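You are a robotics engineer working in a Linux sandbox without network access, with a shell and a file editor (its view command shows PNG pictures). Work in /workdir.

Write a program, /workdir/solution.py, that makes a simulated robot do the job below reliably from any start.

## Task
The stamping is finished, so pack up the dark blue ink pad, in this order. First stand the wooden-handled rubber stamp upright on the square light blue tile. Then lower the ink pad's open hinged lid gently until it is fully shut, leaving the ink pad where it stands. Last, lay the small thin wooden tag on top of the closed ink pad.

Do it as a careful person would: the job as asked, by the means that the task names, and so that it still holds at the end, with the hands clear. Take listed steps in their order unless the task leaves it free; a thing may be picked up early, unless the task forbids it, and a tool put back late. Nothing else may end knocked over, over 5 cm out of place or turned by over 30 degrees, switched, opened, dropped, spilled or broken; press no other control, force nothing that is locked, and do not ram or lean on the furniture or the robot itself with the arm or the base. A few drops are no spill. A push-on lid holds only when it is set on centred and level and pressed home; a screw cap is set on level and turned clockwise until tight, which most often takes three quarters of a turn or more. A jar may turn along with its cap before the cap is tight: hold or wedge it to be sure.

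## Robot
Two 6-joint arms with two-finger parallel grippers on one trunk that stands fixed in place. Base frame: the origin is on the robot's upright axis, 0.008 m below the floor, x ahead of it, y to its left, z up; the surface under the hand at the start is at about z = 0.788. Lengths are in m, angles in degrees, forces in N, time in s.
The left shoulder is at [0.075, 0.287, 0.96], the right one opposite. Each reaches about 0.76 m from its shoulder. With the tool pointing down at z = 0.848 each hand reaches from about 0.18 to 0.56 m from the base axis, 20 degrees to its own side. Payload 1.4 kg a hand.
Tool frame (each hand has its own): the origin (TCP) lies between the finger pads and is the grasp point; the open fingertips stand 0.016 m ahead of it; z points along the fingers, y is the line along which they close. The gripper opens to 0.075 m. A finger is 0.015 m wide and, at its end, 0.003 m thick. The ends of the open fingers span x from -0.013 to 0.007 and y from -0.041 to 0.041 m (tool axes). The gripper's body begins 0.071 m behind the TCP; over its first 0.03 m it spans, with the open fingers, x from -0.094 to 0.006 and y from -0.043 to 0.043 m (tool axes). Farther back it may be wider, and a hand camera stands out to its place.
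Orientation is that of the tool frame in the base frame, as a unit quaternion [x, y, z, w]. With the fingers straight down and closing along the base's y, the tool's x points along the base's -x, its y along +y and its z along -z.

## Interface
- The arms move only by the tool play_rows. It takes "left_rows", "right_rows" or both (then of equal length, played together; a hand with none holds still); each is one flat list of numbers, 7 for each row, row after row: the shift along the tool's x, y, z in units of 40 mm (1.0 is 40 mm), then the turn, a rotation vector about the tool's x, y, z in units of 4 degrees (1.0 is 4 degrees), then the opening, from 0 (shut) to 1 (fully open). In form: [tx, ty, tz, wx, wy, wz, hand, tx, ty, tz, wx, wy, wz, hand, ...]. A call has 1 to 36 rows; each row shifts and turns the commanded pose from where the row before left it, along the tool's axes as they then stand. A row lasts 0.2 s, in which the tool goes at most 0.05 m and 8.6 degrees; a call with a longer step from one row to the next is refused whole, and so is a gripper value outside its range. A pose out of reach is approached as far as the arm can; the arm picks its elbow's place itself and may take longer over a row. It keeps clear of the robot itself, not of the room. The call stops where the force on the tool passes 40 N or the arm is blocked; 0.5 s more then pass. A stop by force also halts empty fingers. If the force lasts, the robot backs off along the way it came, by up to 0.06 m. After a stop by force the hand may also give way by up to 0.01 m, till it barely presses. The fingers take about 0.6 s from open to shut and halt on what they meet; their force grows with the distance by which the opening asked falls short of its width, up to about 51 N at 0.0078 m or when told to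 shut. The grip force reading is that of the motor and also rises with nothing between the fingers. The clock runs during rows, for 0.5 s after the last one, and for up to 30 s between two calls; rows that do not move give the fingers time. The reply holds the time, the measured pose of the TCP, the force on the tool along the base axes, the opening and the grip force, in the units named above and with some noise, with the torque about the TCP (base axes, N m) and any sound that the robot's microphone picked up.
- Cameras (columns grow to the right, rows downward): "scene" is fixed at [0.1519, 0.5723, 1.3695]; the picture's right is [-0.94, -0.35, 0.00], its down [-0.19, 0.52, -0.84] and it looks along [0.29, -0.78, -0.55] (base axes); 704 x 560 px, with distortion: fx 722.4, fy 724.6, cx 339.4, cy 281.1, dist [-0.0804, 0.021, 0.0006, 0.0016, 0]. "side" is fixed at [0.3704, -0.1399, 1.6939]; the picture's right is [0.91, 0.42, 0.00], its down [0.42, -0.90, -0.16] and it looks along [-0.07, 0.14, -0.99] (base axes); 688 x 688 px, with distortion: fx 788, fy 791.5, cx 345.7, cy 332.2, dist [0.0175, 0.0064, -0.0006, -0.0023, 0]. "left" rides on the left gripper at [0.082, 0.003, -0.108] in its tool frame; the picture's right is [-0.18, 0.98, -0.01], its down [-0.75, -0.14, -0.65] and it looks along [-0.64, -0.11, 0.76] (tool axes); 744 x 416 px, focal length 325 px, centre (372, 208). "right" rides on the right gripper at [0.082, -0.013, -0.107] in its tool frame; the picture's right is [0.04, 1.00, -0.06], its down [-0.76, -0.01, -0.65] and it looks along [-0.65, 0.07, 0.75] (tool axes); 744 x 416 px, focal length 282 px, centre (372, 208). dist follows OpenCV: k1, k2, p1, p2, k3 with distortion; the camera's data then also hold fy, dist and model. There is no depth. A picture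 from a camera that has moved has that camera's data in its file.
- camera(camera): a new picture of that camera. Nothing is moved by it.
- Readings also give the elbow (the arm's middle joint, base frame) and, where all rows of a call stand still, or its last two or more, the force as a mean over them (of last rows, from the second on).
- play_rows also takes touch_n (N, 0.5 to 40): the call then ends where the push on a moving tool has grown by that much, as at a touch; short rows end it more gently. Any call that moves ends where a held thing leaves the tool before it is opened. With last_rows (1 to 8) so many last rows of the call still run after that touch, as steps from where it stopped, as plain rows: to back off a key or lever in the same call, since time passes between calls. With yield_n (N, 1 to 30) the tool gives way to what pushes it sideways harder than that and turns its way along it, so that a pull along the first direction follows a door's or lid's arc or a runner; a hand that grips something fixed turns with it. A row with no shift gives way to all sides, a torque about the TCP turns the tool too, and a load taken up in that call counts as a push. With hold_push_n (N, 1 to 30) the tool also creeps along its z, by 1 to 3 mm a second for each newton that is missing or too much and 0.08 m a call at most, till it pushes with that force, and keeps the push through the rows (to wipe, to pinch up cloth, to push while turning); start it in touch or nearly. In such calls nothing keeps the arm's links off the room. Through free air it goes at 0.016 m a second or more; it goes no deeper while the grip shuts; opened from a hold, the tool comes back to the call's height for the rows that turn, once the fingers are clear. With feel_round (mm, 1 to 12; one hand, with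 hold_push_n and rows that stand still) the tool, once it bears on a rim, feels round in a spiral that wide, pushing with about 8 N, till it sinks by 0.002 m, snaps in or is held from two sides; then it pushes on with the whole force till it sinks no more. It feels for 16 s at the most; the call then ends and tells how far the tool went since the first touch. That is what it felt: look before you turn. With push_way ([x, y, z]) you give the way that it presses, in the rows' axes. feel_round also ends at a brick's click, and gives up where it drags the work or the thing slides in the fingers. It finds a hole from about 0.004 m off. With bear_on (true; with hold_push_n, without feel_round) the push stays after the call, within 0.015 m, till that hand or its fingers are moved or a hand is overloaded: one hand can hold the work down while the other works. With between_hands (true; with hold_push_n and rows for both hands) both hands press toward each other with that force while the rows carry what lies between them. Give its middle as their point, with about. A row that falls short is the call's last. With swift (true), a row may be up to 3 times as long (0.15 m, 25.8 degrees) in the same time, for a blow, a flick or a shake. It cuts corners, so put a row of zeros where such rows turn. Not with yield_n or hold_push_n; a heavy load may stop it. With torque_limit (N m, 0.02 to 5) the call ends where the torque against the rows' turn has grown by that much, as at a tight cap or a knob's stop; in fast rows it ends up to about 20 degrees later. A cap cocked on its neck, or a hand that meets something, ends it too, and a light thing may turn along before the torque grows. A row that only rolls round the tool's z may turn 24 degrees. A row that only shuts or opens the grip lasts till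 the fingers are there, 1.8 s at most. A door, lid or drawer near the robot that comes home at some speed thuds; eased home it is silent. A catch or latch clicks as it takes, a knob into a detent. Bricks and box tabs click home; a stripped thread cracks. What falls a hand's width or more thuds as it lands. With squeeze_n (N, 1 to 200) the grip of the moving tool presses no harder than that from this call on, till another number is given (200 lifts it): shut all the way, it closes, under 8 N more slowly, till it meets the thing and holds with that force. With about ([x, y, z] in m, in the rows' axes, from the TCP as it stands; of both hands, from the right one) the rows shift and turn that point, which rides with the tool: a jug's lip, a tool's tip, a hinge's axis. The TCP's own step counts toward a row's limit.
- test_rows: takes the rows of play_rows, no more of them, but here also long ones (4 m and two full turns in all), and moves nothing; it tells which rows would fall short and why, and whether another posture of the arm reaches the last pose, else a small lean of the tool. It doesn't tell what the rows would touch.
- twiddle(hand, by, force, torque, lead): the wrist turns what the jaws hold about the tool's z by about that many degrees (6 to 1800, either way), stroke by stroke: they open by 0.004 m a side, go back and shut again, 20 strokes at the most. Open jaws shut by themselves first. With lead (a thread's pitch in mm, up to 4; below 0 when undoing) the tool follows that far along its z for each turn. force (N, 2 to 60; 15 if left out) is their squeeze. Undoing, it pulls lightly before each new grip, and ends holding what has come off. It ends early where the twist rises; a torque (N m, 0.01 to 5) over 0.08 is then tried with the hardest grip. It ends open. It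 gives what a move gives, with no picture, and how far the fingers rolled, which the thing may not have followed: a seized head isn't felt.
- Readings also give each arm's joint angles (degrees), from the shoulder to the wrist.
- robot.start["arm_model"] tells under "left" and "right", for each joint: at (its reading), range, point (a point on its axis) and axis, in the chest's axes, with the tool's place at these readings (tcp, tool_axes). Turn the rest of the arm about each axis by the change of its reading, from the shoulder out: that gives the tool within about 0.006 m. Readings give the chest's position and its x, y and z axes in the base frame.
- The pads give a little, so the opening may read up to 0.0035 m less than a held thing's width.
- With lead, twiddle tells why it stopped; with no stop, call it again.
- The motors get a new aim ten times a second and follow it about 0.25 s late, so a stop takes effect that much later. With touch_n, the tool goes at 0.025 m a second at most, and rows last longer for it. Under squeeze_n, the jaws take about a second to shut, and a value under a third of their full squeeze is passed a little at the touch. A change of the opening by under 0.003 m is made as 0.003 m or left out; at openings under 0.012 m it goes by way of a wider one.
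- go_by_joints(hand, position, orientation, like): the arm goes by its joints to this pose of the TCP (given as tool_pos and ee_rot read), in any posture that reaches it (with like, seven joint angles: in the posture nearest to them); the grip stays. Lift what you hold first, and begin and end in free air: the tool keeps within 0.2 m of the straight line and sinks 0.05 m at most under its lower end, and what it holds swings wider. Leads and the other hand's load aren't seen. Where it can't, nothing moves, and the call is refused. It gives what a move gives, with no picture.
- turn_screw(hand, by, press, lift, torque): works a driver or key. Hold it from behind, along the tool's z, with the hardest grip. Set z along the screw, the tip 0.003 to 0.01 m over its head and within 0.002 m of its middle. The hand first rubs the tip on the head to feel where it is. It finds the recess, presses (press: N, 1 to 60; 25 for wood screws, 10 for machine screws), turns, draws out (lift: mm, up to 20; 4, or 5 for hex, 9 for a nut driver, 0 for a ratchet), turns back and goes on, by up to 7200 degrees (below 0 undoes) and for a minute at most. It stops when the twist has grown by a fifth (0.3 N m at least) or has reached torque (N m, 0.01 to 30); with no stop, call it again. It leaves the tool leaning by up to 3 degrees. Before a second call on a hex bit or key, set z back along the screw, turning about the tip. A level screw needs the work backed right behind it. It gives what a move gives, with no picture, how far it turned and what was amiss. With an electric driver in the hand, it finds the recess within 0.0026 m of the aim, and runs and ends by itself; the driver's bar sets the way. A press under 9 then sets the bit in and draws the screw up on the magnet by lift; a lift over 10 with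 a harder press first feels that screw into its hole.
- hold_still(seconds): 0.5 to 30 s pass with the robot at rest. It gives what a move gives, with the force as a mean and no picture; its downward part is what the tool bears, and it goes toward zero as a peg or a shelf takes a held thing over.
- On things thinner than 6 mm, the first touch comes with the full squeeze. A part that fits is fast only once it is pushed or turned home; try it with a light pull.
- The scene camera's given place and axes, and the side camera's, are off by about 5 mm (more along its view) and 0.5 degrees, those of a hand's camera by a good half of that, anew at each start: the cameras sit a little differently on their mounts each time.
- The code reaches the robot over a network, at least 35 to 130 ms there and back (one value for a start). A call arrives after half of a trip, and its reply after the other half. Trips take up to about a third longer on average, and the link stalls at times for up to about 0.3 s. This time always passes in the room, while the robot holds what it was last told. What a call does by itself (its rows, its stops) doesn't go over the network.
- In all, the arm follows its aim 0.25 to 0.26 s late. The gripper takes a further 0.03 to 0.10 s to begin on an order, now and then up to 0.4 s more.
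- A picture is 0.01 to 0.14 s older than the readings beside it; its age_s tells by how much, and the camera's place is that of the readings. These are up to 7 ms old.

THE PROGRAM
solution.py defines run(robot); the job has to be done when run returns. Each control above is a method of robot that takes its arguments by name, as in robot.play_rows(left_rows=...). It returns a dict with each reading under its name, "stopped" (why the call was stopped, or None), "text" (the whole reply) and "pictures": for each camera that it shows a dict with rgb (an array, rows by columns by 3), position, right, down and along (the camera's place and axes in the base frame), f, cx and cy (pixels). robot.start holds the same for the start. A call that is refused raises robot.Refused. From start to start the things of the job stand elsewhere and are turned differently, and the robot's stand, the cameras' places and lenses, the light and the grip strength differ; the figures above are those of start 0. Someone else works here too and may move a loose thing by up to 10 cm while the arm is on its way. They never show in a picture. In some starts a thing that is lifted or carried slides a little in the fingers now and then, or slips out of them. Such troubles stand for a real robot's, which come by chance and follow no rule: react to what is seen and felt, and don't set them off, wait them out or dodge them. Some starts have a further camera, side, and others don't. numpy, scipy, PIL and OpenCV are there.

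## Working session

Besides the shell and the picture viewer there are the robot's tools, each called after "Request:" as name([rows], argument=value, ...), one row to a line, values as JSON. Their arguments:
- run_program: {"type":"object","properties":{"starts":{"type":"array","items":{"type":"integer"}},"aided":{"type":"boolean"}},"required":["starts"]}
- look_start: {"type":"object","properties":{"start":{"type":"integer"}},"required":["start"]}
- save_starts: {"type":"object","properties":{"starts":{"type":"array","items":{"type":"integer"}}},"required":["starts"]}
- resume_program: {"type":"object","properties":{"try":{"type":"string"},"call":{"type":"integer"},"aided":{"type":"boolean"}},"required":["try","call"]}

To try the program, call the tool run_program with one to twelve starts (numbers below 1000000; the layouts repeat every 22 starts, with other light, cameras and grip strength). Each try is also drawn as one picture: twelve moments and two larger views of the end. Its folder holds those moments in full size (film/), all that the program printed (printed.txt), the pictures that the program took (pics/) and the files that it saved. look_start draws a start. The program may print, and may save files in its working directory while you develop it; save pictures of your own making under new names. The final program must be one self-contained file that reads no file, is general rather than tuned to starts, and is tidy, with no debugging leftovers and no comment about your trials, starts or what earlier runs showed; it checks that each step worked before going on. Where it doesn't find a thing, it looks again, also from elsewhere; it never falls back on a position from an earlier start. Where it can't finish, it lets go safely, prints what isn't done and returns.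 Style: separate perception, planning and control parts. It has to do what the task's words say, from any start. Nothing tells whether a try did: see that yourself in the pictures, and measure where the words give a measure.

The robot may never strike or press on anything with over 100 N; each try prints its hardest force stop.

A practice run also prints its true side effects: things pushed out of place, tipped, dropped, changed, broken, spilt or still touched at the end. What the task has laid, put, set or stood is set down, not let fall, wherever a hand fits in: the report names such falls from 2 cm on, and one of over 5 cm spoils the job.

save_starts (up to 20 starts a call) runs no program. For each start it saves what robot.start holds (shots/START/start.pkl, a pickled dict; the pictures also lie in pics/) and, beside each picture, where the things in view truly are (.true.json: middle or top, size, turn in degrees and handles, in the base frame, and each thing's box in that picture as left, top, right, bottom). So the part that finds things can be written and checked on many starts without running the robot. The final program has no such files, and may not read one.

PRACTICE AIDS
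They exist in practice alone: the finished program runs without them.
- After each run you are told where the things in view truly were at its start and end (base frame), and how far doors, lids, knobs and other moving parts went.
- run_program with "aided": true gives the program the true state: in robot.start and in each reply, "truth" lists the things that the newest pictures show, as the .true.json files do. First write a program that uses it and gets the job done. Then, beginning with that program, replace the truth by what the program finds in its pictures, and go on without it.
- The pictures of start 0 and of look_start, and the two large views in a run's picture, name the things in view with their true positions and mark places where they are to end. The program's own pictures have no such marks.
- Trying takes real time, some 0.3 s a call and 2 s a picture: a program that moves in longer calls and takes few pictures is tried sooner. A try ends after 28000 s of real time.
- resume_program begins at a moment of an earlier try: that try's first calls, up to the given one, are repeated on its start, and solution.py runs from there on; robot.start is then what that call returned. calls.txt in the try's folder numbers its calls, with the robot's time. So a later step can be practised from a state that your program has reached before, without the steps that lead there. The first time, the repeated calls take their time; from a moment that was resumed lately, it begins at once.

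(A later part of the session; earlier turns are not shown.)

```bash
cd /workdir && sed -n 520,1010p solution.py
```

```text
    X, Y, Z, YAW, ROLL, PITCH, SIZE, LID = range(8)
    RESTING = (0.03, 0.03, 0, 0.5, 0, 0, 0.02, 0)
    PROPPED = (0.03, 0.03, 0.004, 0.5, 0.15, 0.15, 0.003, 0)
    HELD = (0.005, 0.005, 0.005, 0.12, 0.15, 0.25, 0, 0)
    LEAST_SUPPORT = 0.7

    def __init__(self, foot, yaw=0.0, size=1.0, lid=0.0, lean=(0.0, 0.0)):
        self.state = np.r_[foot, np.radians([yaw, *lean]), size, np.radians(lid)]
        self.support = self.colour = self.witnesses = 0

    @property
    def foot(self):
        return self.state[:3].copy()

    @property
    def yaw(self):
        return float(np.degrees(self.state[self.YAW]))

    @property
    def size(self):
        return float(self.state[self.SIZE])

    @property
    def pose(self):
        return self.links(self.state)[0]

    def copy(self):
        twin = type(self)(self.foot)
        twin.state, twin.support = self.state.copy(), self.support
        return twin

    def variants(self):
        """The states in which it may be found again in its place."""
        return [self]

    def put(self, pose):
        self.state[:3] = pose.p
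        self.state[3:6] = Rotation.from_matrix(pose.R).as_euler("ZXY")
        return self

    def links(self, state):
        return [Pose(state[:3], turn((0, 0, state[3])) @ turn((state[4], 0, 0)) @ turn((0, state[5], 0)))]

    def placed(self, points, link, state=None):
        state = self.state if state is None else state
        frames = self.links(state)
        if np.isscalar(link):
            return frames[link] @ (points * state[self.SIZE])
        return np.choose(link[:, None], [f @ (points * state[self.SIZE]) for f in frames])

    @property
    def middle(self):
        corners = np.vstack(self.corners())
        return (corners.min(0) + corners.max(0)) / 2

    @property
    def lean(self):
        return float(np.degrees(np.arccos(np.clip(self.pose.R[2, 2], -1, 1))))

    def covers(self, point, length, width):
        """Whether the point lies over a rectangle of this size round the thing's foot."""
        return bool((np.abs(self.pose.inv() @ point)[:2] < np.array([length, width]) * self.size / 2).all())

    @staticmethod
    def likeness(blue, green, light):
        """0 to 1: how much a colour is like the thing's; wood unless a kind says otherwise."""
        return ramp(1.5 * green - blue, 0.12, 0.32) * ramp(green, -0.14, -0.06) * ramp(green, 0.36, 0.26)

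    def surface(self):
        return np.vstack([self.placed(s.surface(0.007), s.link) for s in self.solids])

    def corners(self):
        return [self.placed(s.points, s.link) for s in self.solids]

    def entry(self, origin, directions, margin=0.0, skip=None):
        frames = self.links(self.state)
        nearest = np.full(len(directions), np.inf)
        for solid in self.solids:
            if solid is not skip:
                f = frames[solid.link]
                nearest = np.minimum(nearest, solid.entry((f.inv() @ origin) / self.size, directions @ f.R / self.size, margin))
        return nearest


class Tag(Thing):
    name, hue = "tag", WOOD
    LENGTH, WIDTH, THICK = 0.080, 0.050, 0.003
    HOVER = 0.013
    solids = [slab(LENGTH, WIDTH, 0.001, THICK)]
    BLOBS = (((THICK,), 0.016),)

    @classmethod
    def postures(cls):
        return [cls((0, 0, 0), yaw) for yaw in range(0, 180, 15)]


class Tile(Thing):
    name, hue = "tile", BLUE
    SIDE, THICK = 0.072, 0.0058
    SEAT = (0, 0, THICK)
    RESTING = (0.03, 0.03, 0, 0.5, 0, 0, 0.05, 0)
    LEAST_SUPPORT = 0.45
    solids = [slab(SIDE, SIDE, 0.0005, THICK)]
    BLOBS = (((THICK,), 0.02),)

    @classmethod
    def postures(cls):
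        return [cls((0, 0, 0), yaw) for yaw in range(0, 90, 15)]

    @staticmethod
    def likeness(blue, green, light):
        return ramp(blue, 0.06, 0.26) * ramp(green, -0.11, -0.06) * ramp(light, -0.8, -0.5)


class Stamp(Thing):
    """Rubber, block, stem and knob; the block is long along y."""

    name, hue = "stamp", WOOD
    LENGTH, WIDTH, BLOCK, KNOB, KNOB_RADIUS, HEIGHT = 0.058, 0.0255, 0.0175, 0.0555, 0.0134, 0.069
    HOVER = 0.017
    LEAST_SUPPORT = 0.6
    solids = [slab(WIDTH - 0.005, LENGTH - 0.005, 0.0, 0.0045), slab(WIDTH, LENGTH, 0.004, BLOCK),
              turned([(0.0068, BLOCK), (0.0068, 0.038)]),
              turned([(0.0068, 0.038), (0.0128, 0.051), (0.0134, 0.056), (0.0115, 0.062), (0.009, 0.0665), (0.003, HEIGHT)])]
    BLOBS = (((0.012, 0.024, 0.04, 0.052, 0.06), 0.008), ((0.012, 0.022), 0.012))

    @classmethod
    def postures(cls):
        """Upright, or lying on its block's long side."""
        return ([cls((0, 0, 0), yaw) for yaw in range(0, 180, 20)]
                + [cls((0, 0, cls.WIDTH / 2), yaw, lean=(0, 90)) for yaw in range(0, 360, 20)])


class Pad(Thing):
    """Base, felt, hinge and lid. Its x points to the hinge; the lid's frame lies on the hinge, level when shut."""

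    name, hue = "ink pad", BLUE
    DEPTH, WIDTH, FELT, TOP = 0.070, 0.109, 0.0137, 0.0157
    SEAT = (-0.008, 0, TOP)
    HINGE = np.array([0.0366, 0.0, 0.008])
    LID_LENGTH, LID_DEPTH = 0.0716, 0.0077
    RESTING = (0.03, 0.03, 0, 0.5, 0, 0, 0.02, 1.0)
    solids = [slab(DEPTH, WIDTH, 0.0, 0.0078), slab(0.063, 0.101, 0.007, FELT),
              Solid(ring(0.003, 0.09, 0.0, x=HINGE[0]) + ring(0.003, 0.09, 0.009, x=HINGE[0]), coloured=False),
              Solid(ring(DEPTH, WIDTH, 0.0003, 0.0096, -HINGE[0]) + ring(DEPTH, WIDTH, 0.0057, 0.0096, -HINGE[0])
                    + ring(DEPTH - 0.004, WIDTH - 0.004, LID_DEPTH, 0.0076, -HINGE[0]), link=1)]
    BLOBS = (((0.008,), 0.03), ((0.008,), 0.055))

    @classmethod
    def postures(cls):
        return [cls((0, 0, 0), yaw, lid=lid) for lid in (2, 90, 180) for yaw in range(-75, 76, 15)]

    @staticmethod
    def likeness(blue, green, light):
        return ramp(blue, 0.15, 0.35) * ramp(green, -0.02, -0.08)

    @property
    def lid(self):
        return float(np.degrees(self.state[self.LID]))

    @lid.setter
    def lid(self, degrees):
        self.state[self.LID] = np.radians(degrees)

    def variants(self):
        return [self] + [Pad(self.foot, self.yaw, self.size, lid) for lid in (2, 75, 95, 180) if abs(lid - self.lid) > 12]

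    def links(self, state):
        base = super().links(state)[0]
        return [base, base @ Pose(self.HINGE * state[self.SIZE], turn((0, state[self.LID], 0)))]

    def lid_frame(self, degrees):
        return self.pose @ Pose(self.HINGE * self.size, about("y", degrees))


def outline(thing, view, others=(), spacing=3.0):
    """Points of the thing's visible outline: in link frames, their links, pixels and outward normals."""
    found = []
    for solid, corners in zip(thing.solids, thing.corners()):
        if not solid.coloured or ((corners - view.pose.p) @ view.pose.R[:, 2]).min() < 0.01:
            continue
        flat = view.project(corners)
        first = cv2.convexHull(flat.astype(np.float32), returnPoints=False).ravel()
        second = np.roll(first, -1)
        sides = flat[second] - flat[first]
        ends = np.r_[0, np.cumsum(np.linalg.norm(sides, axis=1))]
        along = np.arange(spacing / 2, ends[-1], max(spacing, ends[-1] / 160))
        side = np.searchsorted(ends, along) - 1
        share = ((along - ends[side]) / np.diff(ends)[side])[:, None]
        local = solid.points[first[side]] * (1 - share) + solid.points[second[side]] * share
        world = thing.placed(local, solid.link)
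        pixels = view.project(world)
        normals = unit(sides[side] @ np.array([[0, -1], [1, 0]]))
        normals *= np.sign(((pixels - flat.mean(0)) * normals).sum(1))[:, None]
        rays = world - view.pose.p
        keep = view.shows(pixels, 4) & np.isinf(thing.entry(view.pose.p, rays, 0.0005, solid))
        for other in others:
            entry = other.entry(view.pose.p, rays, 0.001)
            keep &= np.isinf(entry) if other.hue == thing.hue else entry > 0.985
        found.append((local[keep], np.full(keep.sum(), solid.link), pixels[keep], normals[keep]))
    if not found:
        return np.zeros((0, 3)), np.zeros(0, int), np.zeros((0, 2)), np.zeros((0, 2))
    return [np.concatenate(part) for part in zip(*found)]


def blueness(rgb):
    return np.log((rgb[..., 2] + 12) / (rgb[..., 0] + 12))


def find_edges(view, pixels, normals, reach, feature, least, off_robot=True):
    """Offsets along the normals at which the feature falls off, and which of them are clear."""
    step, side = 0.5, 7
    offsets = np.arange(-np.ceil(reach) - side * step, np.ceil(reach) + side * step + 0.01, step)
    probes = pixels[:, None] + normals[:, None] * offsets[None, :, None]
    across = normals[:, None, ::-1] * [1, -1]
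    rgb = sum(view.colours(probes + across * k) for k in (-1, 0, 1)) / 3
    total = np.cumsum(feature(rgb), 1)
    drop = (2 * total[:, side:-side] - total[:, :-2 * side] - total[:, 2 * side:]) / side
    if off_robot:
        drop *= view.shows(probes[:, side:-side], 3)
    best = np.argmax(drop * (1 - 0.3 * (offsets[side:-side] / np.ceil(reach)) ** 2), 1)
    rows = np.arange(len(pixels))
    clear = drop[rows, best] > least
    best += side
    contrast = unit(rgb[rows, best - 5] - rgb[rows, best + 5])
    slope = -gaussian_filter1d((rgb * contrast[:, None]).sum(-1), 1.0, axis=1, order=1)
    near = np.abs(np.arange(len(offsets))[None] - best[:, None]) <= 3
    best = np.argmax(np.where(near, slope, -np.inf), 1)
    fine = np.clip(peak_offset(slope[rows, best - 1], slope[rows, best], slope[rows, best + 1]), -1, 1)
    return offsets[best] + fine * step, clear


def fit_outline(thing, views, others=(), freedom=None, pivot=None):
    """A copy of the thing moved onto its edges in the views.

    Its support is the share of outline that fits, its witnesses the number of views that show it.
    A held thing turns about the pivot, where the fingers have it.
    """
    thing = thing.copy()
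    thing.support = 0.0
    doubt = np.array(thing.RESTING if freedom is None else freedom, float)
    loose = np.flatnonzero(doubt)
    guess, x = thing.state.copy(), np.zeros(len(loose))

    def state_of(x):
        state = guess.copy()
        state[loose] += x * doubt[loose]
        if pivot is not None:
            state[:3] += pivot - guess[:3] - thing.links(state)[0].R @ (thing.links(guess)[0].inv() @ pivot)
        return state

    for reach in (0.012, 0.008, 0.005, 0.003, 0.002):
        edges, expected = [], 0
        for view in views:
            local, link, pixels, normals = outline(thing, view, others)
            if len(pixels) < 6:
                continue
            scale = view.focal[0] / np.linalg.norm(thing.foot - view.pose.p)
            offset, clear = find_edges(view, pixels, normals, np.clip(reach * scale, 2.5, 40), lambda rgb: thing.hue * blueness(rgb), 0.05)
            targets = pixels + normals * offset[:, None]
            edges.append((view, local[clear], link[clear], targets[clear], normals[clear] / max(1.0, 0.0008 * scale)))
            expected += len(pixels)
        if sum(len(e[1]) for e in edges) < 12:
            thing.support = 0.0
            return thing

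        def misfit(x):
            state = state_of(x)
            return np.concatenate([((v.project(thing.placed(local, link, state)) - target) * normals).sum(1)
                                   for v, local, link, target, normals in edges])

        thing.support = float((np.abs(misfit(x)) < 1.5).sum() / expected)
        thing.witnesses = sum(len(e[1]) >= 15 for e in edges)
        x = robust_fit(misfit, x, max(0.7, reach * 250), 0.3, 4)
        if doubt[Thing.LID]:
            x[-1] = np.clip(x[-1], *(np.radians((0, 182)) - guess[Thing.LID]) / doubt[Thing.LID])
        thing.state = state_of(x)
    return thing


def likely_spots(kind, views, z, count):
    """The places on the table over which the views agree best on the kind's colour."""
    cell, spots = 0.004, []
    for levels, radius in kind.BLOBS:
        total, seen = 0.0, 0.5
        for level in levels:
            grid = level_grid(*WORK_AREA, z + level, cell)
            for view in views:
                pixels = view.project(grid)
                shown = view.shows(pixels)
                total, seen = total + kind.likeness(*view.tints(pixels)) * shown, seen + shown
        near, far = [cv2.GaussianBlur((total / seen).astype(np.float32), (0, 0), k * radius / cell) for k in (1, 2.5)]
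        score = near - 0.7 * far
        peaks = (score == cv2.dilate(score, np.ones((9, 9), np.uint8))) & (score > 0.06)
        spots += zip(score[peaks], grid[peaks][:, :2])
    kept = []
    for _, spot in sorted(spots, key=lambda s: -s[0]):
        if all(np.linalg.norm(spot - other) > 0.015 for other in kept):
            kept.append(spot)
    return kept[:count]


def contrast(thing, views, others, shifts, depth):
    """For each shift of the thing: by how much its colour is stronger just inside its outline than outside."""
    total, weight = np.zeros(len(shifts)), 0.3
    for view in views:
        local, link, _, normals = outline(thing, view, others, spacing=8.0)
        if len(local) < 6:
            continue
        pixels = view.project(thing.placed(local, link) + shifts[:, None])
        step = normals * depth * view.focal[0] / np.linalg.norm(thing.foot - view.pose.p)
        inside, outside = [np.mean([thing.likeness(*view.tints(pixels + step * k * side)) for k in (0.4, 1)], (0, 2)) for side in (-1, 1)]
        share = min(1.0, len(local) / 20)
        total, weight = total + share * (inside - outside), weight + share
    return total / weight


def confirmed(thing, views, others, freedom=None, pivot=None):
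    """The thing fitted to the views, or None where they do not show it there."""
    thing = fit_outline(thing, views, others, freedom, pivot)
    if pivot is None and thing.hue == WOOD and 0.4 < thing.support < 0.85:
        propped = fit_outline(thing, views, others, thing.PROPPED)
        thing = propped if propped.support > thing.support + 0.12 else thing
    if thing.support < thing.LEAST_SUPPORT or abs(thing.size - 1) > 0.13:
        return None
    thing.colour = contrast(thing, views, others, np.zeros((1, 3)), 0.004)[0]
    return thing if thing.colour > 0.2 else None


def search(kind, views, others, ground, hints=()):
    """Look for a thing of this kind at the hints, then all over the table; ground gives the height that bears it at a place."""
    shifts = level_grid((-0.021, -0.021), (0.022, 0.022), 0.0, 0.006).reshape(-1, 3)
    best = None
    for spot in [hint[:2] for hint in hints] + likely_spots(kind, views, ground(np.zeros(3)), 7):
        guesses = []
        for guess in kind.postures():
            guess.state[:3] += np.r_[spot - guess.middle[:2], ground(np.r_[spot, 0])]
            scores = contrast(guess, views, others, shifts, 0.008)
            guess.state[:3] += shifts[np.argmax(scores)]
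            guesses.append((scores.max(), guess))
        guesses.sort(key=lambda g: -g[0])
        for score, guess in guesses[:3]:
            found = confirmed(guess, views, others) if score > 0.12 else None
            if found and (best is None or found.support + found.colour > best.support + best.colour):
                best = found
        if best and best.support > min(0.9, kind.LEAST_SUPPORT + 0.25):
            break
    return best


class Table:
    """The table top's extent, from spots of it that several cameras have matched."""

    def __init__(self, spots):
        spots = spots[:, :2]
        spots = spots[cKDTree(spots).query(spots, 8)[0][:, -1] < 0.03]
        self.edges = ConvexHull(np.vstack([spots, spots + (0.5, 0)])).equations

    def depth(self, points):
        """How far inside its edges the points lie."""
        return -(points[..., :2] @ self.edges[:, :2].T + self.edges[:, 2]).max(-1)


def find_clutter(views, things, table, z):
    """Points that fill whatever else stands on the table: columns that all views show in a colour unlike the table's."""
    grid = level_grid(*WORK_AREA, z, 0.007)
    heights = np.arange(0.01, 0.14, 0.01)
    total, seen = np.zeros((2, len(heights)) + grid.shape[:2], np.float32)
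    for view in views:
        unknown = view.free.copy()
        for corners in (c for thing in things for c in thing.corners()):
            blot(view, unknown, corners, 3)
        for k, height in enumerate(heights):
            pixels = view.project(grid + UP * height)
            blue, green, light = view.tints(pixels)
            shown = view.shows(pixels, mask=unknown)
            total[k] += shown * ramp(np.hypot(blue, 1.5 * green) - 0.2 * light, 0.12, 0.26)
            seen[k] += shown
    odd = gaussian_filter(total, 0.8) / (gaussian_filter(seen, 0.8) + 0.3)
    gain = np.cumsum(odd - 0.68, 0)
    tops = np.where((gain.max(0) > 0.1) & (gain[1] > -0.2), heights[gain.argmax(0)], 0).astype(np.float32)
    tops = cv2.medianBlur(tops, 5)
    _, labels, blobs, _ = cv2.connectedComponentsWithStats((tops > 0.035).astype(np.uint8))
    tops[blobs[labels, cv2.CC_STAT_AREA] < 12] = 0
    tops[table.depth(grid) < 0.03] = 0
    return np.vstack([grid[tops > max(height - 0.005, 0.035)] + UP * height for height in heights])


# =============================================================================
# Perception: the robot's own hand
# =============================================================================

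FULL_GAP = 0.075
TIP = 0.016
TIP_X = (-0.004, 0.007)


def hand_pieces(gap):
    """Corners of the hand's convex pieces in the tool frame: six of the fingers, then body, motor, bracket, camera."""
    def section(z, x_low, x_high, thick, side):
        return [(x, side * (gap / 2 + y), z) for x in (x_low, x_high) for y in (0, thick)]

    def block(x, y, z):
        return [(a, b, c) for a in x for b in (-y, y) for c in z]

    pieces = []
    for side in (-1, 1):
        pieces.append(section(TIP, *TIP_X, 0.0035, side) + section(-0.010, -0.028, 0.007, 0.008, side))
        pieces.append(section(-0.010, -0.028, 0.007, 0.008, side) + section(-0.048, -0.062, 0.007, 0.024, side))
        pieces.append(section(-0.026, -0.044, -0.04, 0.010, side) + section(-0.041, -0.094, -0.04, 0.022, side)
                      + section(-0.058, -0.094, 0.007, 0.026, side))
    pieces.append(block((-0.094, 0.008), 0.044, (-0.062, -0.10)))
    pieces.append(block((-0.09, -0.012), 0.033, (-0.10, -0.20)))
    pieces.append(block((-0.02, 0.08), 0.008, (-0.127, -0.143)))
    pieces.append(block((0.068, 0.097), 0.022, (-0.118, -0.15)))
    return [np.array(p) for p in pieces]


def finger_edges(gap):
    """Points on the edges of the open fingers as their camera sees them, with tangents and outward ways."""
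    z = np.arange(-0.029, 0.0131, 0.0015)
    back = np.interp(z, (-0.030, -0.008, 0.008, 0.014), (-0.0435, -0.0295, -0.0194, -0.0138))
    thick = np.interp(z, (-0.030, -0.010, 0.0, 0.014), (0.0147, 0.0063, 0.0045, 0.0020))
    inner, end, one = gap / 2 + 0.0016, np.linspace(0.0007, 0.002, 8), np.ones_like(z)
    lines = []
    for side in (-1, 1):
        lines.append((np.c_[back, side * inner * one, z], (0, -side, 0)))
        lines.append((np.c_[0.0066 * one, side * (inner + thick), z], (0, side, 0)))
        lines.append((np.c_[0.0066 * one[:8], side * (inner + end), 0.0170 * one[:8]], (0, 0, 1)))
    return (np.vstack([p for p, _ in lines]), unit(np.vstack([np.gradient(p, axis=0) for p, _ in lines])),
            np.vstack([np.tile(way, (len(p), 1)) for p, way in lines]))


def fit_mount(views, mount, gap):
    """The camera's pose in the tool frame, corrected so that the fingers lie where the pictures show them."""
    points, tangents, outward = finger_edges(gap)
    doubt = np.repeat((0.003, 0.005), 3)
    lens, x = views[0], np.zeros(6)
    for reach in (16, 12, 8, 5, 3, 3):
        pose = mount.nudged(x * doubt)
        pixels = lens.project(points, pose)
        normals = unit((lens.project(points + tangents * 1e-4, pose) - pixels) @ np.array([[0, -1], [1, 0]]))
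        normals *= np.sign(((lens.project(points + outward * 1e-4, pose) - pixels) * normals).sum(1))[:, None]
        edges = [find_edges(v, pixels, normals, reach, lambda rgb: -np.log(rgb.mean(-1) + 10), 0.15, False) for v in views]

        def misfit(x):
            moved = ((lens.project(points, mount.nudged(x * doubt)) - pixels) * normals).sum(1)
            return np.concatenate([(moved - offset)[clear] for offset, clear in edges])

        x = robust_fit(misfit, x, reach / 6, 1.0, 4)
    return mount.nudged(x * doubt) if (np.abs(misfit(x)) < 1).sum() > 0.6 * len(points) else mount


def blot(view, mask, corners, margin):
    """Clear the mask where the hull of these corners, widened by margin pixels, lies in the view."""
    ahead = corners[(corners - view.pose.p) @ view.pose.R[:, 2] > 0.015]
    if len(ahead) >= 3:
        hull = cv2.convexHull(np.clip(view.project(ahead), -8000, 8000).round().astype(np.int32))
        cv2.fillConvexPoly(mask, hull, 0)
        cv2.polylines(mask, [hull], True, 0, 2 * margin + 1)


def hide_arm(view, arm):
    """Mark the pixels in which the view shows this arm."""
    tool, own = arm.pose, view.name == arm.side
    pieces = hand_pieces(arm.gap)
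    for piece in pieces[:6] + [pieces[6] + (0, 0, 0.012)] + pieces[6:8] if own else pieces:
        blot(view, view.free, tool @ piece, 5)
    if not own:
        joints = arm.chain.skeleton(arm.angles)
        cube = np.array([(x, y, z) for x in (-1, 1) for y in (-1, 1) for z in (-1, 1)])
        for a, b in zip(joints, joints[1:]):
            blot(view, view.free, np.vstack([a + cube * 0.038, b + cube * 0.038]), 2)


# =============================================================================
# Perception: what is known of the scene
# =============================================================================


class Setback(Exception):
    """A step did not work; the job looks again and decides how to go on."""


class Scene:
    """The table, the cameras tied to it, and the things on it."""

    KINDS = (Pad, Tile, Stamp, Tag)

    def __init__(self, robot, arms):
```

```bash
cd /workdir && sed -n 1010,1500p solution.py
```

```text
    def __init__(self, robot, arms):
        self.robot, self.arms = robot, {arm.side: arm for arm in arms}
        pictures = robot.start["pictures"]
        self.z = 0.788
        self.fixed = {name: View(name, pictures[name]).given for name in ("scene", "side") if name in pictures}
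        self.mounts = {arm.side: arm.read.inv() @ View(arm.side, pictures[arm.side]).given for arm in arms}
        self.references, self.tried = [], []
        self.things = {}
        self.table = self.clutter = None

    def __getitem__(self, kind):
        if kind not in self.things:
            raise Setback(f"the {kind.name} is not to be seen")
        return self.things[kind]

    def others(self, *kinds):
        return [thing for kind, thing in self.things.items() if kind not in kinds]

    def shoot(self, name):
        view = View(name, self.robot.camera(camera=name)["pictures"][name])
        if name in HANDS:
            arm = self.arms[name]
            view.pivot, view.angles = arm.read.p, arm.angles
            view.given, view.pose = arm.read @ self.mounts[name], arm.pose @ self.mounts[name]
        else:
            view.pose = self.fixed[name]
        for arm in self.arms.values():
            hide_arm(view, arm)
        view.balance(self.z)
        return view

    def calibrate(self, views):
        """Tie the cameras to the table and give the views tied; the first is the scene camera's, and the hands are open in all."""
        reference, others = views[0], views[1:]
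        for side in HANDS:
            own = [v for v in others if v.name == side]
            mount = fit_mount(own, self.mounts[side], self.arms[side].gap)
            for view in own:
                view.pose = view.given = view.given @ self.mounts[side].inv() @ mount
            self.mounts[side] = mount
        for view in others:
            view.matches = register([reference], view, self.z, (0.015, 0.08))
        tied = [v for v in others if v.matches]
        if not set(HANDS) <= {v.name for v in tied}:
            raise Setback("the cameras do not agree on the table top")
        self.z = level_world(reference, tied, self.z)
        self.references = sorted([reference] + tied, key=lambda v: v.name in HANDS)
        self.table = Table(np.vstack([v.matches[0] for v in tied]))
        for view in self.references:
            if view.name in HANDS:
                self.learn_from(view)
            else:
                self.fixed[view.name] = view.pose
        return list(self.references)

    def learn_from(self, view):
        """Tell the arm where its camera saw itself, and how firmly the matched spots fix that."""
        mount, spots = self.mounts[view.name], view.matches[0]
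        tool = view.pose @ mount.inv()
        slope = np.column_stack([(view.project(spots, tool.nudged(e * 1e-5) @ mount) - view.project(spots)).ravel() / 1e-5 for e in np.eye(6)])
        self.arms[view.name].error.learn(view.angles, tool, 0.6 ** 2 * np.linalg.inv(slope.T @ slope))

    def look(self, arms, fixed=True):
        """New views; that of a hand also tells where the hand truly is."""
        views = [self.shoot(name) for name in self.fixed if fixed]
        for arm in arms:
            view = self.shoot(arm.side)
            view.matches = (register(self.references, view, self.z, (0.004, 0.015))
                            or register(self.references, view, self.z, (0.015, 0.05)))
            if view.matches:
                self.learn_from(view)
                views.append(view)
        return views

    def ground(self, kind, point):
        """The height of what would bear a thing of this kind at the point."""
        pad, tile = self.things.get(Pad), self.things.get(Tile)
        if kind in (Stamp, Tag) and pad and pad.covers(point, Pad.DEPTH, Pad.WIDTH):
            return self.z + (Pad.TOP if pad.lid < 20 else Pad.FELT) * pad.size
        if kind in (Stamp, Tag) and tile and tile.covers(point, Tile.SIDE, Tile.SIDE):
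            return self.z + Tile.THICK * tile.size
        return self.z

    def refit(self, kind, views, held_at=None, guesses=None):
        """Whether the views show the thing about where it is thought to be; if so its place is brought up to date."""
        freedom = np.array(kind.RESTING if held_at is None else kind.HELD, float)
        freedom[Thing.SIZE] = 0.003
        fits = [confirmed(guess, views, self.others(kind), freedom, held_at) for guess in guesses or [self[kind]]]
        found = max(filter(None, fits), key=lambda fit: fit.support + fit.colour, default=None)
        self.things[kind] = found or self.things[kind]
        return found is not None

    def refit_held(self, kind, views, tool, hold):
        """The tool's pose in the frame of the thing that it holds, which may have slid in the fingers."""
        thing = self[kind].put(tool @ hold.inv())
        slid = [thing.copy().put(thing.pose.shifted(by)) for by in (-UP * 0.008, tool.R[:, 2] * 0.012)]
        self.refit(kind, views, tool.p, [thing] + slid)
        return self[kind].pose.inv() @ tool

    def sure_of(self, kind, views):
        """Whether two views or more clearly show the thing about where it is thought to be; else its place is left as it was."""
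        before = self.things.get(kind)
        if before is None or not self.refit(kind, views, guesses=before.variants()):
            return False
        if self[kind].witnesses < 2 or self[kind].support < kind.LEAST_SUPPORT + 0.1:
            self.things[kind] = before
        return self[kind] is not before

    def find(self, kind, views):
        """Whether the views show the thing anywhere."""
        if kind in self.things and self.refit(kind, views, guesses=self[kind].variants()):
            return True
        bearers = self.others(Stamp, Tag) if kind in (Stamp, Tag) else []
        hints = [bearer.pose @ (x, 0, 0) for bearer in bearers for x in (0.018, -0.018)]
        found = search(kind, views, self.others(kind), lambda point: self.ground(kind, point), hints)
        if found:
            self.things[kind] = found
        return found is not None

    def map_clutter(self, views):
        self.clutter = find_clutter(views, self.others(), self.table, self.z)


# =============================================================================
# Planning: weighing ways to hold the hand
# =============================================================================

HAND_SKIN = np.vstack([Solid(piece).surface(0.011) for piece in hand_pieces(0.002)])
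HAND_BODY = np.vstack(hand_pieces(0.0)[6:])
BEAM_EDGE = np.array([0.148, 0.0, 0.91])
FARTHEST_ACROSS = 0.32
FINGER_SIDE = np.sign(HAND_SKIN[:, 1:2]) * (HAND_SKIN[:, 2:] > -0.059) * (0, 1, 0)


def skin(gap):
    return HAND_SKIN + FINGER_SIDE * gap / 2


def fingertips(gap):
    return np.array([(x, side * (gap / 2 + y), TIP) for x in TIP_X for side in (-1, 1) for y in (0, 0.003)])


def strain(arm, poses):
    """The cost of working near the arm's limits, the beam that bears the arms or the other arm; inf beyond them."""
    bodies = np.vstack([pose @ HAND_BODY for pose in poses])
    across = (-arm.sign * bodies[:, 1]).max()
    room = min(*map(arm.room, poses), (bodies - BEAM_EDGE)[:, ::2].max(1).min(), FARTHEST_ACROSS - across)
    return 2.0 * ramp(room, 0.03, 0.0) ** 3 + 0.5 * ramp(across, 0.12, 0.3) if room > 0 else np.inf


class Space:
    """What a hand has to keep clear of, leaving out the kinds of thing it is to touch.

    Ways of holding the hand that have been tried count against it too, so that a step is not repeated as it failed.
    """

    def __init__(self, scene, *but, also=()):
        self.z, self.tried = scene.z, scene.tried
        known = np.vstack([np.zeros((1, 3)), *also] + [thing.surface() for thing in scene.others(*but)])
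        rough = np.vstack([np.zeros((1, 3)), scene.clutter])
        self.trees = [(cKDTree(known), 5.0), (cKDTree(rough), 1.5)]
        self.points = np.vstack([known, rough])
        self.plan_view = cKDTree(self.points[:, :2])

    def crowding(self, poses, gap):
        worst = 0.0
        for pose in poses:
            hand = pose @ skin(gap)
            height = hand[HAND_SKIN[:, 2] < -0.02, 2].min() - self.z
            if height < 0.002 or hand[:, 2].min() < self.z - 0.004:
                return np.inf
            cost = 3.0 * ramp(height, 0.016, 0.002) ** 2
            for tree, weight in self.trees:
                clear = tree.query(hand, distance_upper_bound=0.025)[0]
                cost += weight * (ramp(clear.min(), 0.025, 0.004) ** 2 + (clear < 0.008).sum() / 25)
            worst = max(worst, cost)
        return worst + 0.6 * sum(np.linalg.norm(pose.p - poses[0].p) < 0.07 and np.abs(pose.R - poses[0].R).max() < 0.05 for pose in self.tried)

    def top_near(self, point, radius):
        return self.points[self.plan_view.query_ball_point(point[:2], radius), 2].max(initial=self.z)


def cheapest(options, further):
    """Of (cost, option) pairs, the lowest cost with the option's further cost added, and that option."""
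    best = (np.inf, None)
    for cost, option in sorted(options, key=lambda pair: pair[0]):
        if cost >= best[0]:
            break
        best = min(best, (cost + further(option), option), key=lambda pair: pair[0])
    return best


def backed(pose, back, up):
    return pose.shifted(UP * up - pose.R[:, 2] * back)


def overhead(pose, z):
    """The pose raised until the whole hand is above all that stands on the table."""
    return pose.shifted(UP * max(0.0, z + 0.13 - (pose @ HAND_SKIN)[:, 2].min()))


def tips_at(point, R):
    """The tool pose that sets the lowest part of the fingertips on the point."""
    tips = fingertips(0.0) @ R.T
    return Pose(point - tips[tips[:, 2] < tips[:, 2].min() + 0.0003].mean(0), R)


LOOKOUTS = ((0.26, 0.10, 0.24, 0), (0.35, 0.15, 0.22, 12), (0.46, 0.11, 0.22, 0), (0.31, 0.33, 0.22, 25))
PARKED = (0.26, 0.43, 0.24, 20)


def lookout_order(scene):
    """The stations, that with the best view of the pad first and the one out to the sides last."""
    ahead = scene[Pad].foot[0] - 0.2 if Pad in scene.things else 0.0
    return sorted(LOOKOUTS[:-1], key=lambda station: abs(station[0] - ahead)) + [LOOKOUTS[-1]]


def lookout(arm, z, station):
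    """The pose for a station (ahead, aside, height, turn inward), looking down as steeply as the wrist can."""
    x, y, height, inward = station
    poses = [Pose((x, arm.sign * y, z + height), aimed(-arm.sign * inward, tilt)) for tilt in range(0, 45, 3)]
    return max(poses, key=lambda pose: min(arm.room(pose), 0.006))


# =============================================================================
# Planning: moving the stamp and the tag
# =============================================================================


@dataclass
class Grip:
    """The tool's pose in the thing's frame, the opening, how far back and up it waits, and the way to draw the thing free."""

    hold: Pose
    gap: float
    standoff: tuple
    away: np.ndarray


def stamp_grips(scene, arm):
    """Grips on the knob with their costs; beside a raised lid the fingers close along it."""
    stamp, pad = scene[Stamp], scene.things.get(Pad)
    knob = stamp.pose @ (UP * Stamp.KNOB * stamp.size)

    def grip(point, R, gap=0.055, away=np.zeros(3)):
        return Grip(stamp.pose.inv() @ Pose(point, R), gap, (0.05, 0.005), away)

    if stamp.lean > 45:
        axis = heading(stamp.pose.R[:, 2])
        return [(abs(abs(tilt) - 35) / 100, grip(tips_at(np.r_[knob[:2], scene.z + 0.002], R).p + R[:, 2] * (0.008, 0.008, 0), R))
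                for yaw in (0, 180) for tilt in range(-55, 56, 10) for R in [aimed(axis + yaw, tilt)]]
    if pad and 20 < pad.lid < 130 and pad.covers(knob, Pad.DEPTH + 0.02, Pad.WIDTH):
        back = -pad.pose.R[:, 0]
        return [((yaw / 10) ** 2 + (tilt - 54) / 50, grip(knob + back * 0.003, aimed(pad.yaw + yaw, tilt), 0.05 - abs(yaw) / 2000, back * 0.045))
                for yaw in range(-15, 16, 5) for tilt in (54, 58, 62, 66, 70)]
    return [(abs(yaw) / 200 + abs(tilt - 35) / 100, grip(knob, aimed(arm.bearing(knob) + yaw, tilt)))
            for yaw in range(-40, 41, 20) for tilt in (15, 25, 35, 45, 54, 60, 65, 70)]


def tag_grips(scene, arm):
    """Grips across the tag's width with the fingertips down on what bears it."""
    gap = Tag.WIDTH * scene[Tag].size + 0.018
    return [(abs(tilt - 10) / 100 + 0.3 * (tilt < 0) + (off / 0.025) ** 2,
             Grip(tips_at(about("z", yaw) @ (-off, 0, 0), aimed(yaw, tilt)), gap, (0.015, 0.04), np.zeros(3)))
            for yaw in (0, 180) for tilt in (-40, -20, 0, 10, 20, 30, 38, 45, 51) for off in (0, 0.01, 0.02)]


def carry_way(space, thing, start, goal, bow):
    """Poses of a held thing from start to just above its goal, bowed sideways and as low as what lies beneath allows."""
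    corners = thing.pose.inv() @ np.vstack(thing.corners())
    middle = (corners.min(0) + corners.max(0)) / 2
    side = cross(UP, unit(goal.p - start.p))
    way = between(start, goal, 0.012, 5.0)
    way = [pose.shifted(side * bow * np.sin(np.pi * (k + 1) / len(way))) for k, pose in enumerate(way)]
    radii = [np.linalg.norm((pose @ corners - pose @ middle)[:, :2], axis=1).max() + 0.012 for pose in way]
    floors = maximum_filter1d([space.top_near(pose @ middle, radius) for pose, radius in zip(way, radii)], 3)
    return [pose.shifted(UP * (floor + thing.HOVER - (pose @ corners)[:, 2].min())) for pose, floor in zip(way, floors)], floors.max()


def seat_on(bearer):
    """The frame on the tile's or the shut pad's top at which a thing is set down."""
    return bearer.pose @ Pose(np.multiply(bearer.SEAT, bearer.size))


def goals_on(bearer):
    """Poses for a thing on the bearer with their costs; on the pad, lengthwise is best."""
    lengthwise = 0.5 * isinstance(bearer, Pad)
    return [(lengthwise * abs(wrap(yaw - 90, 180)) / 90, seat_on(bearer) @ Pose(R=about("z", yaw))) for yaw in range(0, 360, 15)]


def goals_between(scene, arms, kind, bearer):
    """Free spots on the table near both arms, with the thing turned to suit the arm that is nearer to the bearer.

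    A lying stamp may also be laid anew with its knob toward that arm, which can then stand it up.
    """
    space = Space(scene, kind)
    taker = min(arms, key=lambda arm: np.linalg.norm(bearer.foot - arm.chain.points[0]))
    spots = [spot for spot in level_grid((0.3, -0.3), (0.65, 0.31), scene.z, 0.025).reshape(-1, 3)
             if scene.table.depth(spot) > 0.06 and space.top_near(spot, 0.065) <= scene.z
             and np.linalg.norm(spot - scene[kind].foot) > 0.03]
    spots.sort(key=lambda spot: max(np.linalg.norm(spot - arm.chain.points[0]) for arm in arms))
    goals = [(0.02 * rank + abs(yaw) / 100, Pose(spot, about("z", taker.bearing(spot) + flip + yaw)))
             for (rank, spot), flip, yaw in product(enumerate(spots[:10]), (0, 180), (0, -25, 25))]
    if scene[kind].lean > 45:
        lying = Pose((Stamp.HEIGHT / 2, 0, Stamp.WIDTH / 2), about("z", 180) @ about("y", 90))
        spots.sort(key=lambda spot: np.linalg.norm(spot - scene[kind].foot))
        goals += [(1 + abs(yaw) / 60, Pose(spot, about("z", taker.bearing(spot) + yaw)) @ lying) for spot in spots[:24:3] for yaw in range(-90, 91, 30)]
    return goals


@dataclass
class Transfer:
    arm: object
    grip: Grip
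    goal: Pose
    bow: float
    bearer: type


def plan_transfer(scene, kind, grips, goals, bearer):
    """The best of these (cost, arm, grip) and (cost, goal) choices; None if the arms can do none."""
    thing, around, at_goal = scene[kind], Space(scene, kind), Space(scene, kind, bearer)
    options = []
    for (grip_cost, arm, grip), (goal_cost, goal) in product(grips, goals):
        tool = goal @ grip.hold
        cost = grip_cost + goal_cost + strain(arm, [tool]) + 0.1 * np.linalg.norm(goal.minus(thing.pose)[3:])
        if np.isfinite(cost):
            cost += at_goal.crowding([tool, backed(tool, *grip.standoff)], grip.gap)
            options += [(cost + abs(bow), Transfer(arm, grip, goal, bow, bearer)) for bow in (0, 0.04, -0.04, 0.09, -0.09)]

    def carrying(plan):
        way, floor = carry_way(around, thing, thing.pose.shifted(plan.grip.away), plan.goal, plan.bow)
        tools = [pose @ plan.grip.hold for pose in way[::-2]]
        cost = 0.3 * strain(plan.arm, tools) + 30 * max(0.0, floor - scene.z - 0.025)
        return cost + 0.5 * at_goal.crowding(tools, plan.grip.gap - 0.018) if np.isfinite(cost) else cost

    cost, plan = cheapest(options, carrying)
    return plan


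def feasible_grips(scene, arms, kind):
    """(cost, arm, grip) for each way in which an arm can take the thing where it lies."""
    thing, found = scene[kind], []
    spaces = [Space(scene, kind), Space(scene, kind, Pad)]
    for arm in arms:
        for cost, grip in (stamp_grips if kind is Stamp else tag_grips)(scene, arm):
            tool = thing.pose @ grip.hold
            poses = [tool, backed(tool, *grip.standoff)]
            cost += strain(arm, poses)
            if np.isfinite(cost):
                found.append((cost + spaces[bool(grip.away.any())].crowding(poses, grip.gap), arm, grip))
    return [choice for choice in found if np.isfinite(choice[0])]


# =============================================================================
# Planning: working the lid
# =============================================================================

UPRIGHT, ON_CATCH = 84.0, 3.0
PAIRED_PUSH, SINGLE_PUSH, STEADYING_PUSH = 1.6, 4.0, 15.0


@dataclass
class Press:
    """Shut fingertips bear down on a spot, given in the pad's frame."""

    arm: object
    R: np.ndarray
    spot: tuple
    gap = 0.0

    def pose(self, pad):
        return tips_at(pad.pose @ np.multiply(self.spot, pad.size), self.R)

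    def waiting(self, pad):
        return backed(self.pose(pad), 0.02, 0.02)


def best_press(space, pad, arms, spots):
    """The best press on one of these spots, which are mirrored for the right arm, and its cost."""
    options = []
    for arm, yaw, tilt, roll, (x, y, z) in product(arms, (0, 25, -25), range(5, 62, 8), (0, 45, -45, 85, -85), spots):
        press = Press(arm, aimed(arm.bearing(pad.foot) + yaw, tilt, roll), (x, arm.sign * y, z))
        cost = tilt / 50 + (abs(yaw) + abs(roll)) / 150 + 10 * np.hypot(x - spots[0][0], y)
        options.append((cost + strain(arm, [press.pose(pad), press.waiting(pad)]), press))
    cost, press = cheapest(options, lambda p: space.crowding([p.pose(pad), p.waiting(pad)], 0.0))
    return cost, press


def plan_press(scene, arms):
    """A press on the lid's top, near its lip."""
    pad = scene[Pad]
    height = Pad.TOP + 0.061 * np.radians(np.clip(pad.lid, 0, 5))
    _, press = best_press(Space(scene, Pad, Tag), pad, arms, [(-0.024, y, height) for y in (0, 0.02)])
    if press is None:
        raise Setback("no hand reaches the lid's top")
    return press


@dataclass
class Clasp:
    """A fingertip's corner bears on the lid's side wall, so far from the hinge, and lifts it by friction."""

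    arm: object
    radius: float
    R: np.ndarray
    gap: float

    def inward(self, pad):
        return -self.arm.sign * pad.pose.R[:, 1]

    def pose(self, pad, lid, clear=0.0):
        wall = pad.lid_frame(lid) @ (-self.radius, self.arm.sign * Pad.WIDTH / 2 * pad.size, 0.005)
        tips, inward = fingertips(self.gap) @ self.R.T, self.inward(pad)
        tips = tips[tips[:, 2] < tips[:, 2].min() + 0.015]
        touching = tips[np.argmax(tips @ inward)]
        off_table = max(0.0, touching[2] - tips[:, 2].min() - 0.003)
        return Pose(wall - touching - inward * clear + UP * off_table, self.R)

    def waiting(self, pad):
        return self.pose(pad, pad.lid, 0.012).shifted(UP * 0.02)

    def sweep(self, pad):
        return [self.pose(pad, lid, 0.005) for lid in (pad.lid, 130, UPRIGHT)]


def best_clasp(space, pad, arm, radius):
    """The best clasp at this radius and its cost; parted fingers let the hand lie flatter and reach farther."""
    bearing, options = arm.bearing(pad.pose @ (0.06, arm.sign * Pad.WIDTH / 2, 0)), []
    stances = [*product((35, 43, 50, 55, 59), (35, 50, 65), [0.0]), *product((55, 62, 68, 73), (90, 100), [0.07])]
    for yaw, (tilt, roll, gap) in product((-10, 0, 10, 20, 30), stances):
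        clasp = Clasp(arm, radius, aimed(bearing - arm.sign * yaw, tilt, -arm.sign * roll), gap)
        x, y, z = clasp.inward(pad) @ clasp.R
        pointed = min(x, 1.0 if gap else abs(y), z - 0.17 * abs(y) - 0.1)
        overhang = 0.0 if gap else (HAND_SKIN @ (x, y, z)).max()
        if pointed > 0.2 and overhang < 0.04:
            cost = 0.07 / radius + 10 * max(0.0, 0.4 - pointed) + 40 * max(0.0, overhang - 0.025)
            options.append((cost + 4 * strain(arm, [clasp.pose(pad, pad.lid, -0.008)]), clasp))
    return cheapest(options, lambda c: space.crowding(c.sweep(pad), c.gap))


def plan_raising(scene, arms, steadied):
    """Clasps that raise a flat lid, and the press that steadies the base if there is only one.

    Two clasps that face each other are preferred, as they keep the fingers off the ink.
    """
    pad, space = scene[Pad], Space(scene, Pad)
    choices = [[best_clasp(space, pad, arm, radius) for radius in (0.052, 0.042, 0.032, 0.022)] for arm in arms]
    plans = [(first_cost + second_cost, [a, b], None) for (first_cost, a), (second_cost, b) in zip(*choices) if not steadied]
    standing = pad.lid_frame(UPRIGHT) @ (Pad.solids[-1].surface(0.007) * pad.size)
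    for own, other in zip(choices, arms[::-1]):
        cost, clasp = min(own, key=lambda choice: choice[0])
        if clasp:
            left_free = Space(scene, Pad, also=[standing] + [pose @ skin(clasp.gap) for pose in clasp.sweep(pad)])
            further, press = best_press(left_free, pad, [other], [(x, y, Pad.FELT) for x in (0.005, -0.015) for y in (0, 0.025)])
            plans.append((cost + further + 2.0, [clasp], press))
    cost, clasps, press = min(plans, key=lambda plan: plan[0], default=(np.inf, None, None))
    if not np.isfinite(cost):
        raise Setback("the hands cannot reach the lid's sides")
    return clasps, press


@dataclass
class Fork:
    """Open fingers lie loosely on both sides of the lid's lip: one tips it over, the other bears it down."""

    arm: object
    first_lid: float
    first_tilt: float
    last_tilt: float
    roll: float
    swing: float
    aside: float

    def place(self, pad, lid):
        """The tool's pose and opening when the lid has come down to this angle."""
        tilt = np.interp(lid, (25, 75), (self.last_tilt, self.first_tilt))
        sin, cos = np.sin(np.radians(lid + tilt - 90)), np.cos(np.radians(lid + tilt - 90))
        overlap = np.interp(lid, (ON_CATCH, 12, 25, 70, 88), (0.001, 0.007, 0.011, 0.011, 0.008))
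        below = np.interp(lid, (45, 62, 85), (0.0, 0.0055, 0.008)) / cos
        above = np.interp(lid, (30, 62), (0.012, 0.002)) + 0.006 * ramp(lid, self.first_lid - 8, self.first_lid)
        R = aimed(pad.yaw, tilt, self.roll)
        up, along = R[:, 1] * np.sign(R[2, 1]), R[:, 2]
        off_hinge = (0.05 - below * sin) * cos + 0.005 * sin
        depth = min(Pad.LID_DEPTH * sin + overlap / cos, off_hinge) if sin > 0 else overlap
        high = above + (Pad.LID_DEPTH * cos if sin > 0 else (Pad.LID_DEPTH - depth * sin) / cos)
        low = min(0.0, (0.005 - depth * sin) / cos) - below
        lip = pad.lid_frame(lid) @ (-Pad.LID_LENGTH * pad.size, self.aside, 0)
        R = turn(up * np.radians(self.swing)) @ R
        tip = max((R @ (x, 0, TIP) for x in TIP_X), key=lambda corner: corner @ along)
        return Pose(lip + up * (high + low) / 2 + along * (depth + 0.001) - tip, R), high - low
```

```bash
cd /workdir && sed -n 1500,1700p solution.py
```

```text
        return Pose(lip + up * (high + low) / 2 + along * (depth + 0.001) - tip, R), high - low

    def waiting(self, pad):
        return backed(self.place(pad, pad.lid)[0], 0.045, 0.0)


def plan_fork(scene, arms):
    pad, space, options = scene[Pad], Space(scene, Pad), []
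    hooking = [tilt for tilt in range(20, 71, 8) if tilt + pad.lid < 165]
    for arm, first, last, roll, swing, aside in product(arms, hooking, (62, 66), (90, -90), (-15, 0, 10, 20, 30), (0, 0.028, -0.028)):
        cost = first / 50 + (last - 62) / 20 + 0.1 * (roll < 0) + abs(swing - 10) / 50 + 8 * abs(aside)
        options.append((cost, Fork(arm, pad.lid, first, last, arm.sign * roll, -arm.sign * swing, aside)))

    def further(fork):
        poses = [fork.waiting(pad)] + [fork.place(pad, lid)[0] for lid in np.linspace(pad.lid, ON_CATCH, 5)]
        cost = strain(fork.arm, poses)
        return cost + space.crowding(poses + [backed(poses[-1], 0.015, 0.0)], 0.022) if np.isfinite(cost) else cost

    cost, fork = cheapest(options, further)
    if fork is None:
        raise Setback("no hand reaches the lid's lip")
    return fork


# =============================================================================
# Control: the arms
# =============================================================================


class Arm:
    """Moves one tool along true poses, making up for reading errors and the joints' friction."""

    STIFFNESS = np.array([80, 80, 80, 10, 10, 10])

    def __init__(self, robot, side):
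        self.robot, self.side, self.reply = robot, side, robot.start
        self.sign = 1 if side == "left" else -1
        chest = Pose(robot.start["chest position"], np.transpose(robot.start["chest axes"]))
        self.chain = Chain(robot.start["arm_model"][side], chest)
        self.error = ReadingError(self.chain)
        self.command = self.read
        self.pressing, self.clicked = None, False
        self.push = np.zeros(3)
        self.opening = 1.0
        self.squeeze = 200.0
        self.lag = np.radians([(-0.27, -1.1, -0.45, -0.3, -0.3, -0.35), (0.27, 0.8, 0.45, 0.3, 0.3, 0.35)])

    def value(self, name):
        return np.array(self.reply[f"{self.side}_{name}"], float)

    @property
    def angles(self):
        return np.radians(self.value("joint angles"))[Chain.USED]

    @property
    def read(self):
        return Pose(self.value("tool_pos"), Rotation.from_quat(self.value("ee_rot")).as_matrix())

    @property
    def pose(self):
        return self.error.true(self.angles)

    @property
    def gap(self):
        return float(self.value("finger_gap"))

    def bearing(self, point):
        """The heading from this arm's shoulder to the point."""
        return heading(point - self.chain.points[0])

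    def room(self, pose):
        return self.error.angles(pose)[1]

    def wind_up(self, angles, push):
        """By how much the joints' commands have to lead so that the fingertips push with this force (N)."""
        return self.chain.torques(angles, self.chain.forward(angles) @ (0, 0, TIP), push) / self.STIFFNESS

    def led(self, poses, contact):
        """Commands for true poses, each joint led by the lag it has shown that way; also the last angles and runs."""
        path = [self.angles if self.pressing is None else self.pressing]
        for pose in poses:
            wanted, room = self.error.angles(pose)
            if room < -0.006:
                raise Setback(f"the {self.side} arm cannot reach there")
            path.append(self.chain.within(wanted))
        rest = self.lag.mean(0)
        lead = np.clip(self.chain.inverse(self.command)[0] - path[0] - self.wind_up(path[0], self.push), *self.lag)
        commands, run = [], np.zeros(6)
        for before, wanted in zip(path, path[1:]):
            change = wanted - before
            run = np.where(run * change < 0, 0, run) + change
            aim = rest + (self.lag[1] - rest) * np.clip(run / np.radians(0.15), -1, 1)
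            lead = lead + 0.7 * (aim - lead)
            commands.append(wanted + lead + self.wind_up(wanted, self.push))
        if not contact:
            commands.append(path[-1] + rest)
        return [self.chain.forward(self.chain.within(q)) for q in commands], path[-1], run

    def follow(self, poses, gaps=None, **options):
        follow({self: poses}, gaps, **options)

    def line(self, *goals, **options):
        line({self: goals}, **options)

    def settle(self, goal, tolerance=0.0015):
        settle({self: goal}, tolerance)

    def travel(self, goal, **options):
        travel({self: goal}, **options)

    def touch(self, pose):
        """Come down lightly on what the fingertips meet in this pose."""
        self.line(pose.shifted(UP * 0.006), pose.shifted(-UP * 0.002), step=0.003, contact=True)

    def lift_off(self, pose):
        if self.push.any():
            bear({self: np.zeros(3)})
        self.line(pose.shifted(UP * 0.006), backed(pose, 0.03, 0.02), step=0.005)

    def relax(self):
        """Make the place where the tool has stopped the commanded one."""
        self.command, self.pressing, self.push = self.read, None, np.zeros(3)
        self.reply = self.robot.go_by_joints(hand=self.side, position=self.value("tool_pos").tolist(),
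                                             orientation=self.value("ee_rot").tolist(), like=self.value("joint angles").tolist())

    def grip(self, gap, squeeze=None, rows=1):
        """Set the fingers, spreading the change over so many rows."""
        self.squeeze = squeeze or self.squeeze
        gaps = np.linspace(self.gap, gap, rows + 1)[1:]
        play({self: [self.command] * (rows + 1)}, np.r_[gaps, gap])


def play(commands, gaps=None, **options):
    """Send each arm's commanded poses as rows, in step with each other."""
    arms, steps = list(commands), []
    last = [arm.command for arm in arms]
    for index, goals in enumerate(zip(*commands.values())):
        count = max(len(between(a, b, 0.045, 8.0)) for a, b in zip(last, goals))
        opening = None if gaps is None else float(np.clip(gaps[min(index, len(gaps) - 1)] / FULL_GAP, 0, 1))
        steps += [([a.nudged(b.minus(a) * k / count) for a, b in zip(last, goals)], opening) for k in range(1, count + 1)]
        last = goals
    for first in range(0, len(steps), 36):
        rows, ways = {}, {}
        for index, arm in enumerate(arms):
            numbers, way = [], [arm.command]
            for poses, opening in steps[first:first + 36]:
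                arm.opening = arm.opening if opening is None else opening
                step = way[-1].inv() @ poses[index]
                numbers += [*step.p / 0.04, *np.degrees(turn_of(step.R)) / 4, arm.opening]
                way.append(poses[index])
            rows[f"{arm.side}_rows"], ways[arm] = [float(v) for v in numbers], way
        reply = arms[0].robot.play_rows(**rows, squeeze_n=min(arm.squeeze for arm in arms), **options)
        stopped, short = reply["stopped"], "short by" in reply["text"]
        for arm, way in ways.items():
            arm.reply, arm.command, arm.clicked = reply, way[-1], "click" in reply["text"]
        if stopped or short:
            for arm in arms:
                with suppress(arm.robot.Refused):
                    arm.relax()
            raise Setback(f"a move was cut short: {stopped or 'out of reach'}")


def follow(poses, gaps=None, contact=False, **options):
    """Take each arm through its true poses, one row each; in contact the joints stay loaded at the end."""
    plans = {arm: arm.led(way, contact) for arm, way in poses.items()}
    play({arm: plan[0] for arm, plan in plans.items()}, gaps, **options)
    for arm, (_, wanted, run) in plans.items():
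        arm.pressing = wanted if contact else None
        if not contact:
            arm.lag += 0.35 * np.clip(wanted - arm.angles, -0.005, 0.005) * (np.outer((-1, 1), run) > np.radians(0.5))
            arm.lag.sort(axis=0)


def bear(pushes):
    """Raise or ease the force with which each arm's fingertips bear on what they touch."""
    commands = {}
    for arm, push in pushes.items():
        before, change = arm.chain.inverse(arm.command)[0], arm.wind_up(arm.pressing, push - arm.push)
        commands[arm] = [arm.chain.forward(arm.chain.within(before + change * share)) for share in (0.25, 0.5, 0.75, 1)]
        arm.push = push
    play(commands)


def line(goals, step=0.02, **options):
    """Take each arm straight through its goals, at most step (m) in a row, easing off at the last."""
    ways = {}
    for arm, stations in goals.items():
        ends = [arm.pose if arm.pressing is None else arm.error.true(arm.pressing), *stations]
        way = ends[:1] + [p for a, b in zip(ends, ends[1:]) for p in between(a, b, step, min(7.0, step * 500))]
        last = way[-1].minus(way[-2])
        ways[arm] = way[1:-1] + [way[-2].nudged(last * share) for share in (0.55, 0.87, 1.0)]
    rows = max(len(way) for way in ways.values())
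    follow({arm: way + way[-1:] * (rows - len(way)) for arm, way in ways.items()}, **options)


def settle(goals, tolerance=0.0015):
    """Creep up on the goals until the tools are there."""
    for _ in range(2):
        off = {arm: [goal] for arm, goal in goals.items() if np.linalg.norm(arm.pose.p - goal.p) > tolerance}
        if off:
            line(off, step=0.004)
```

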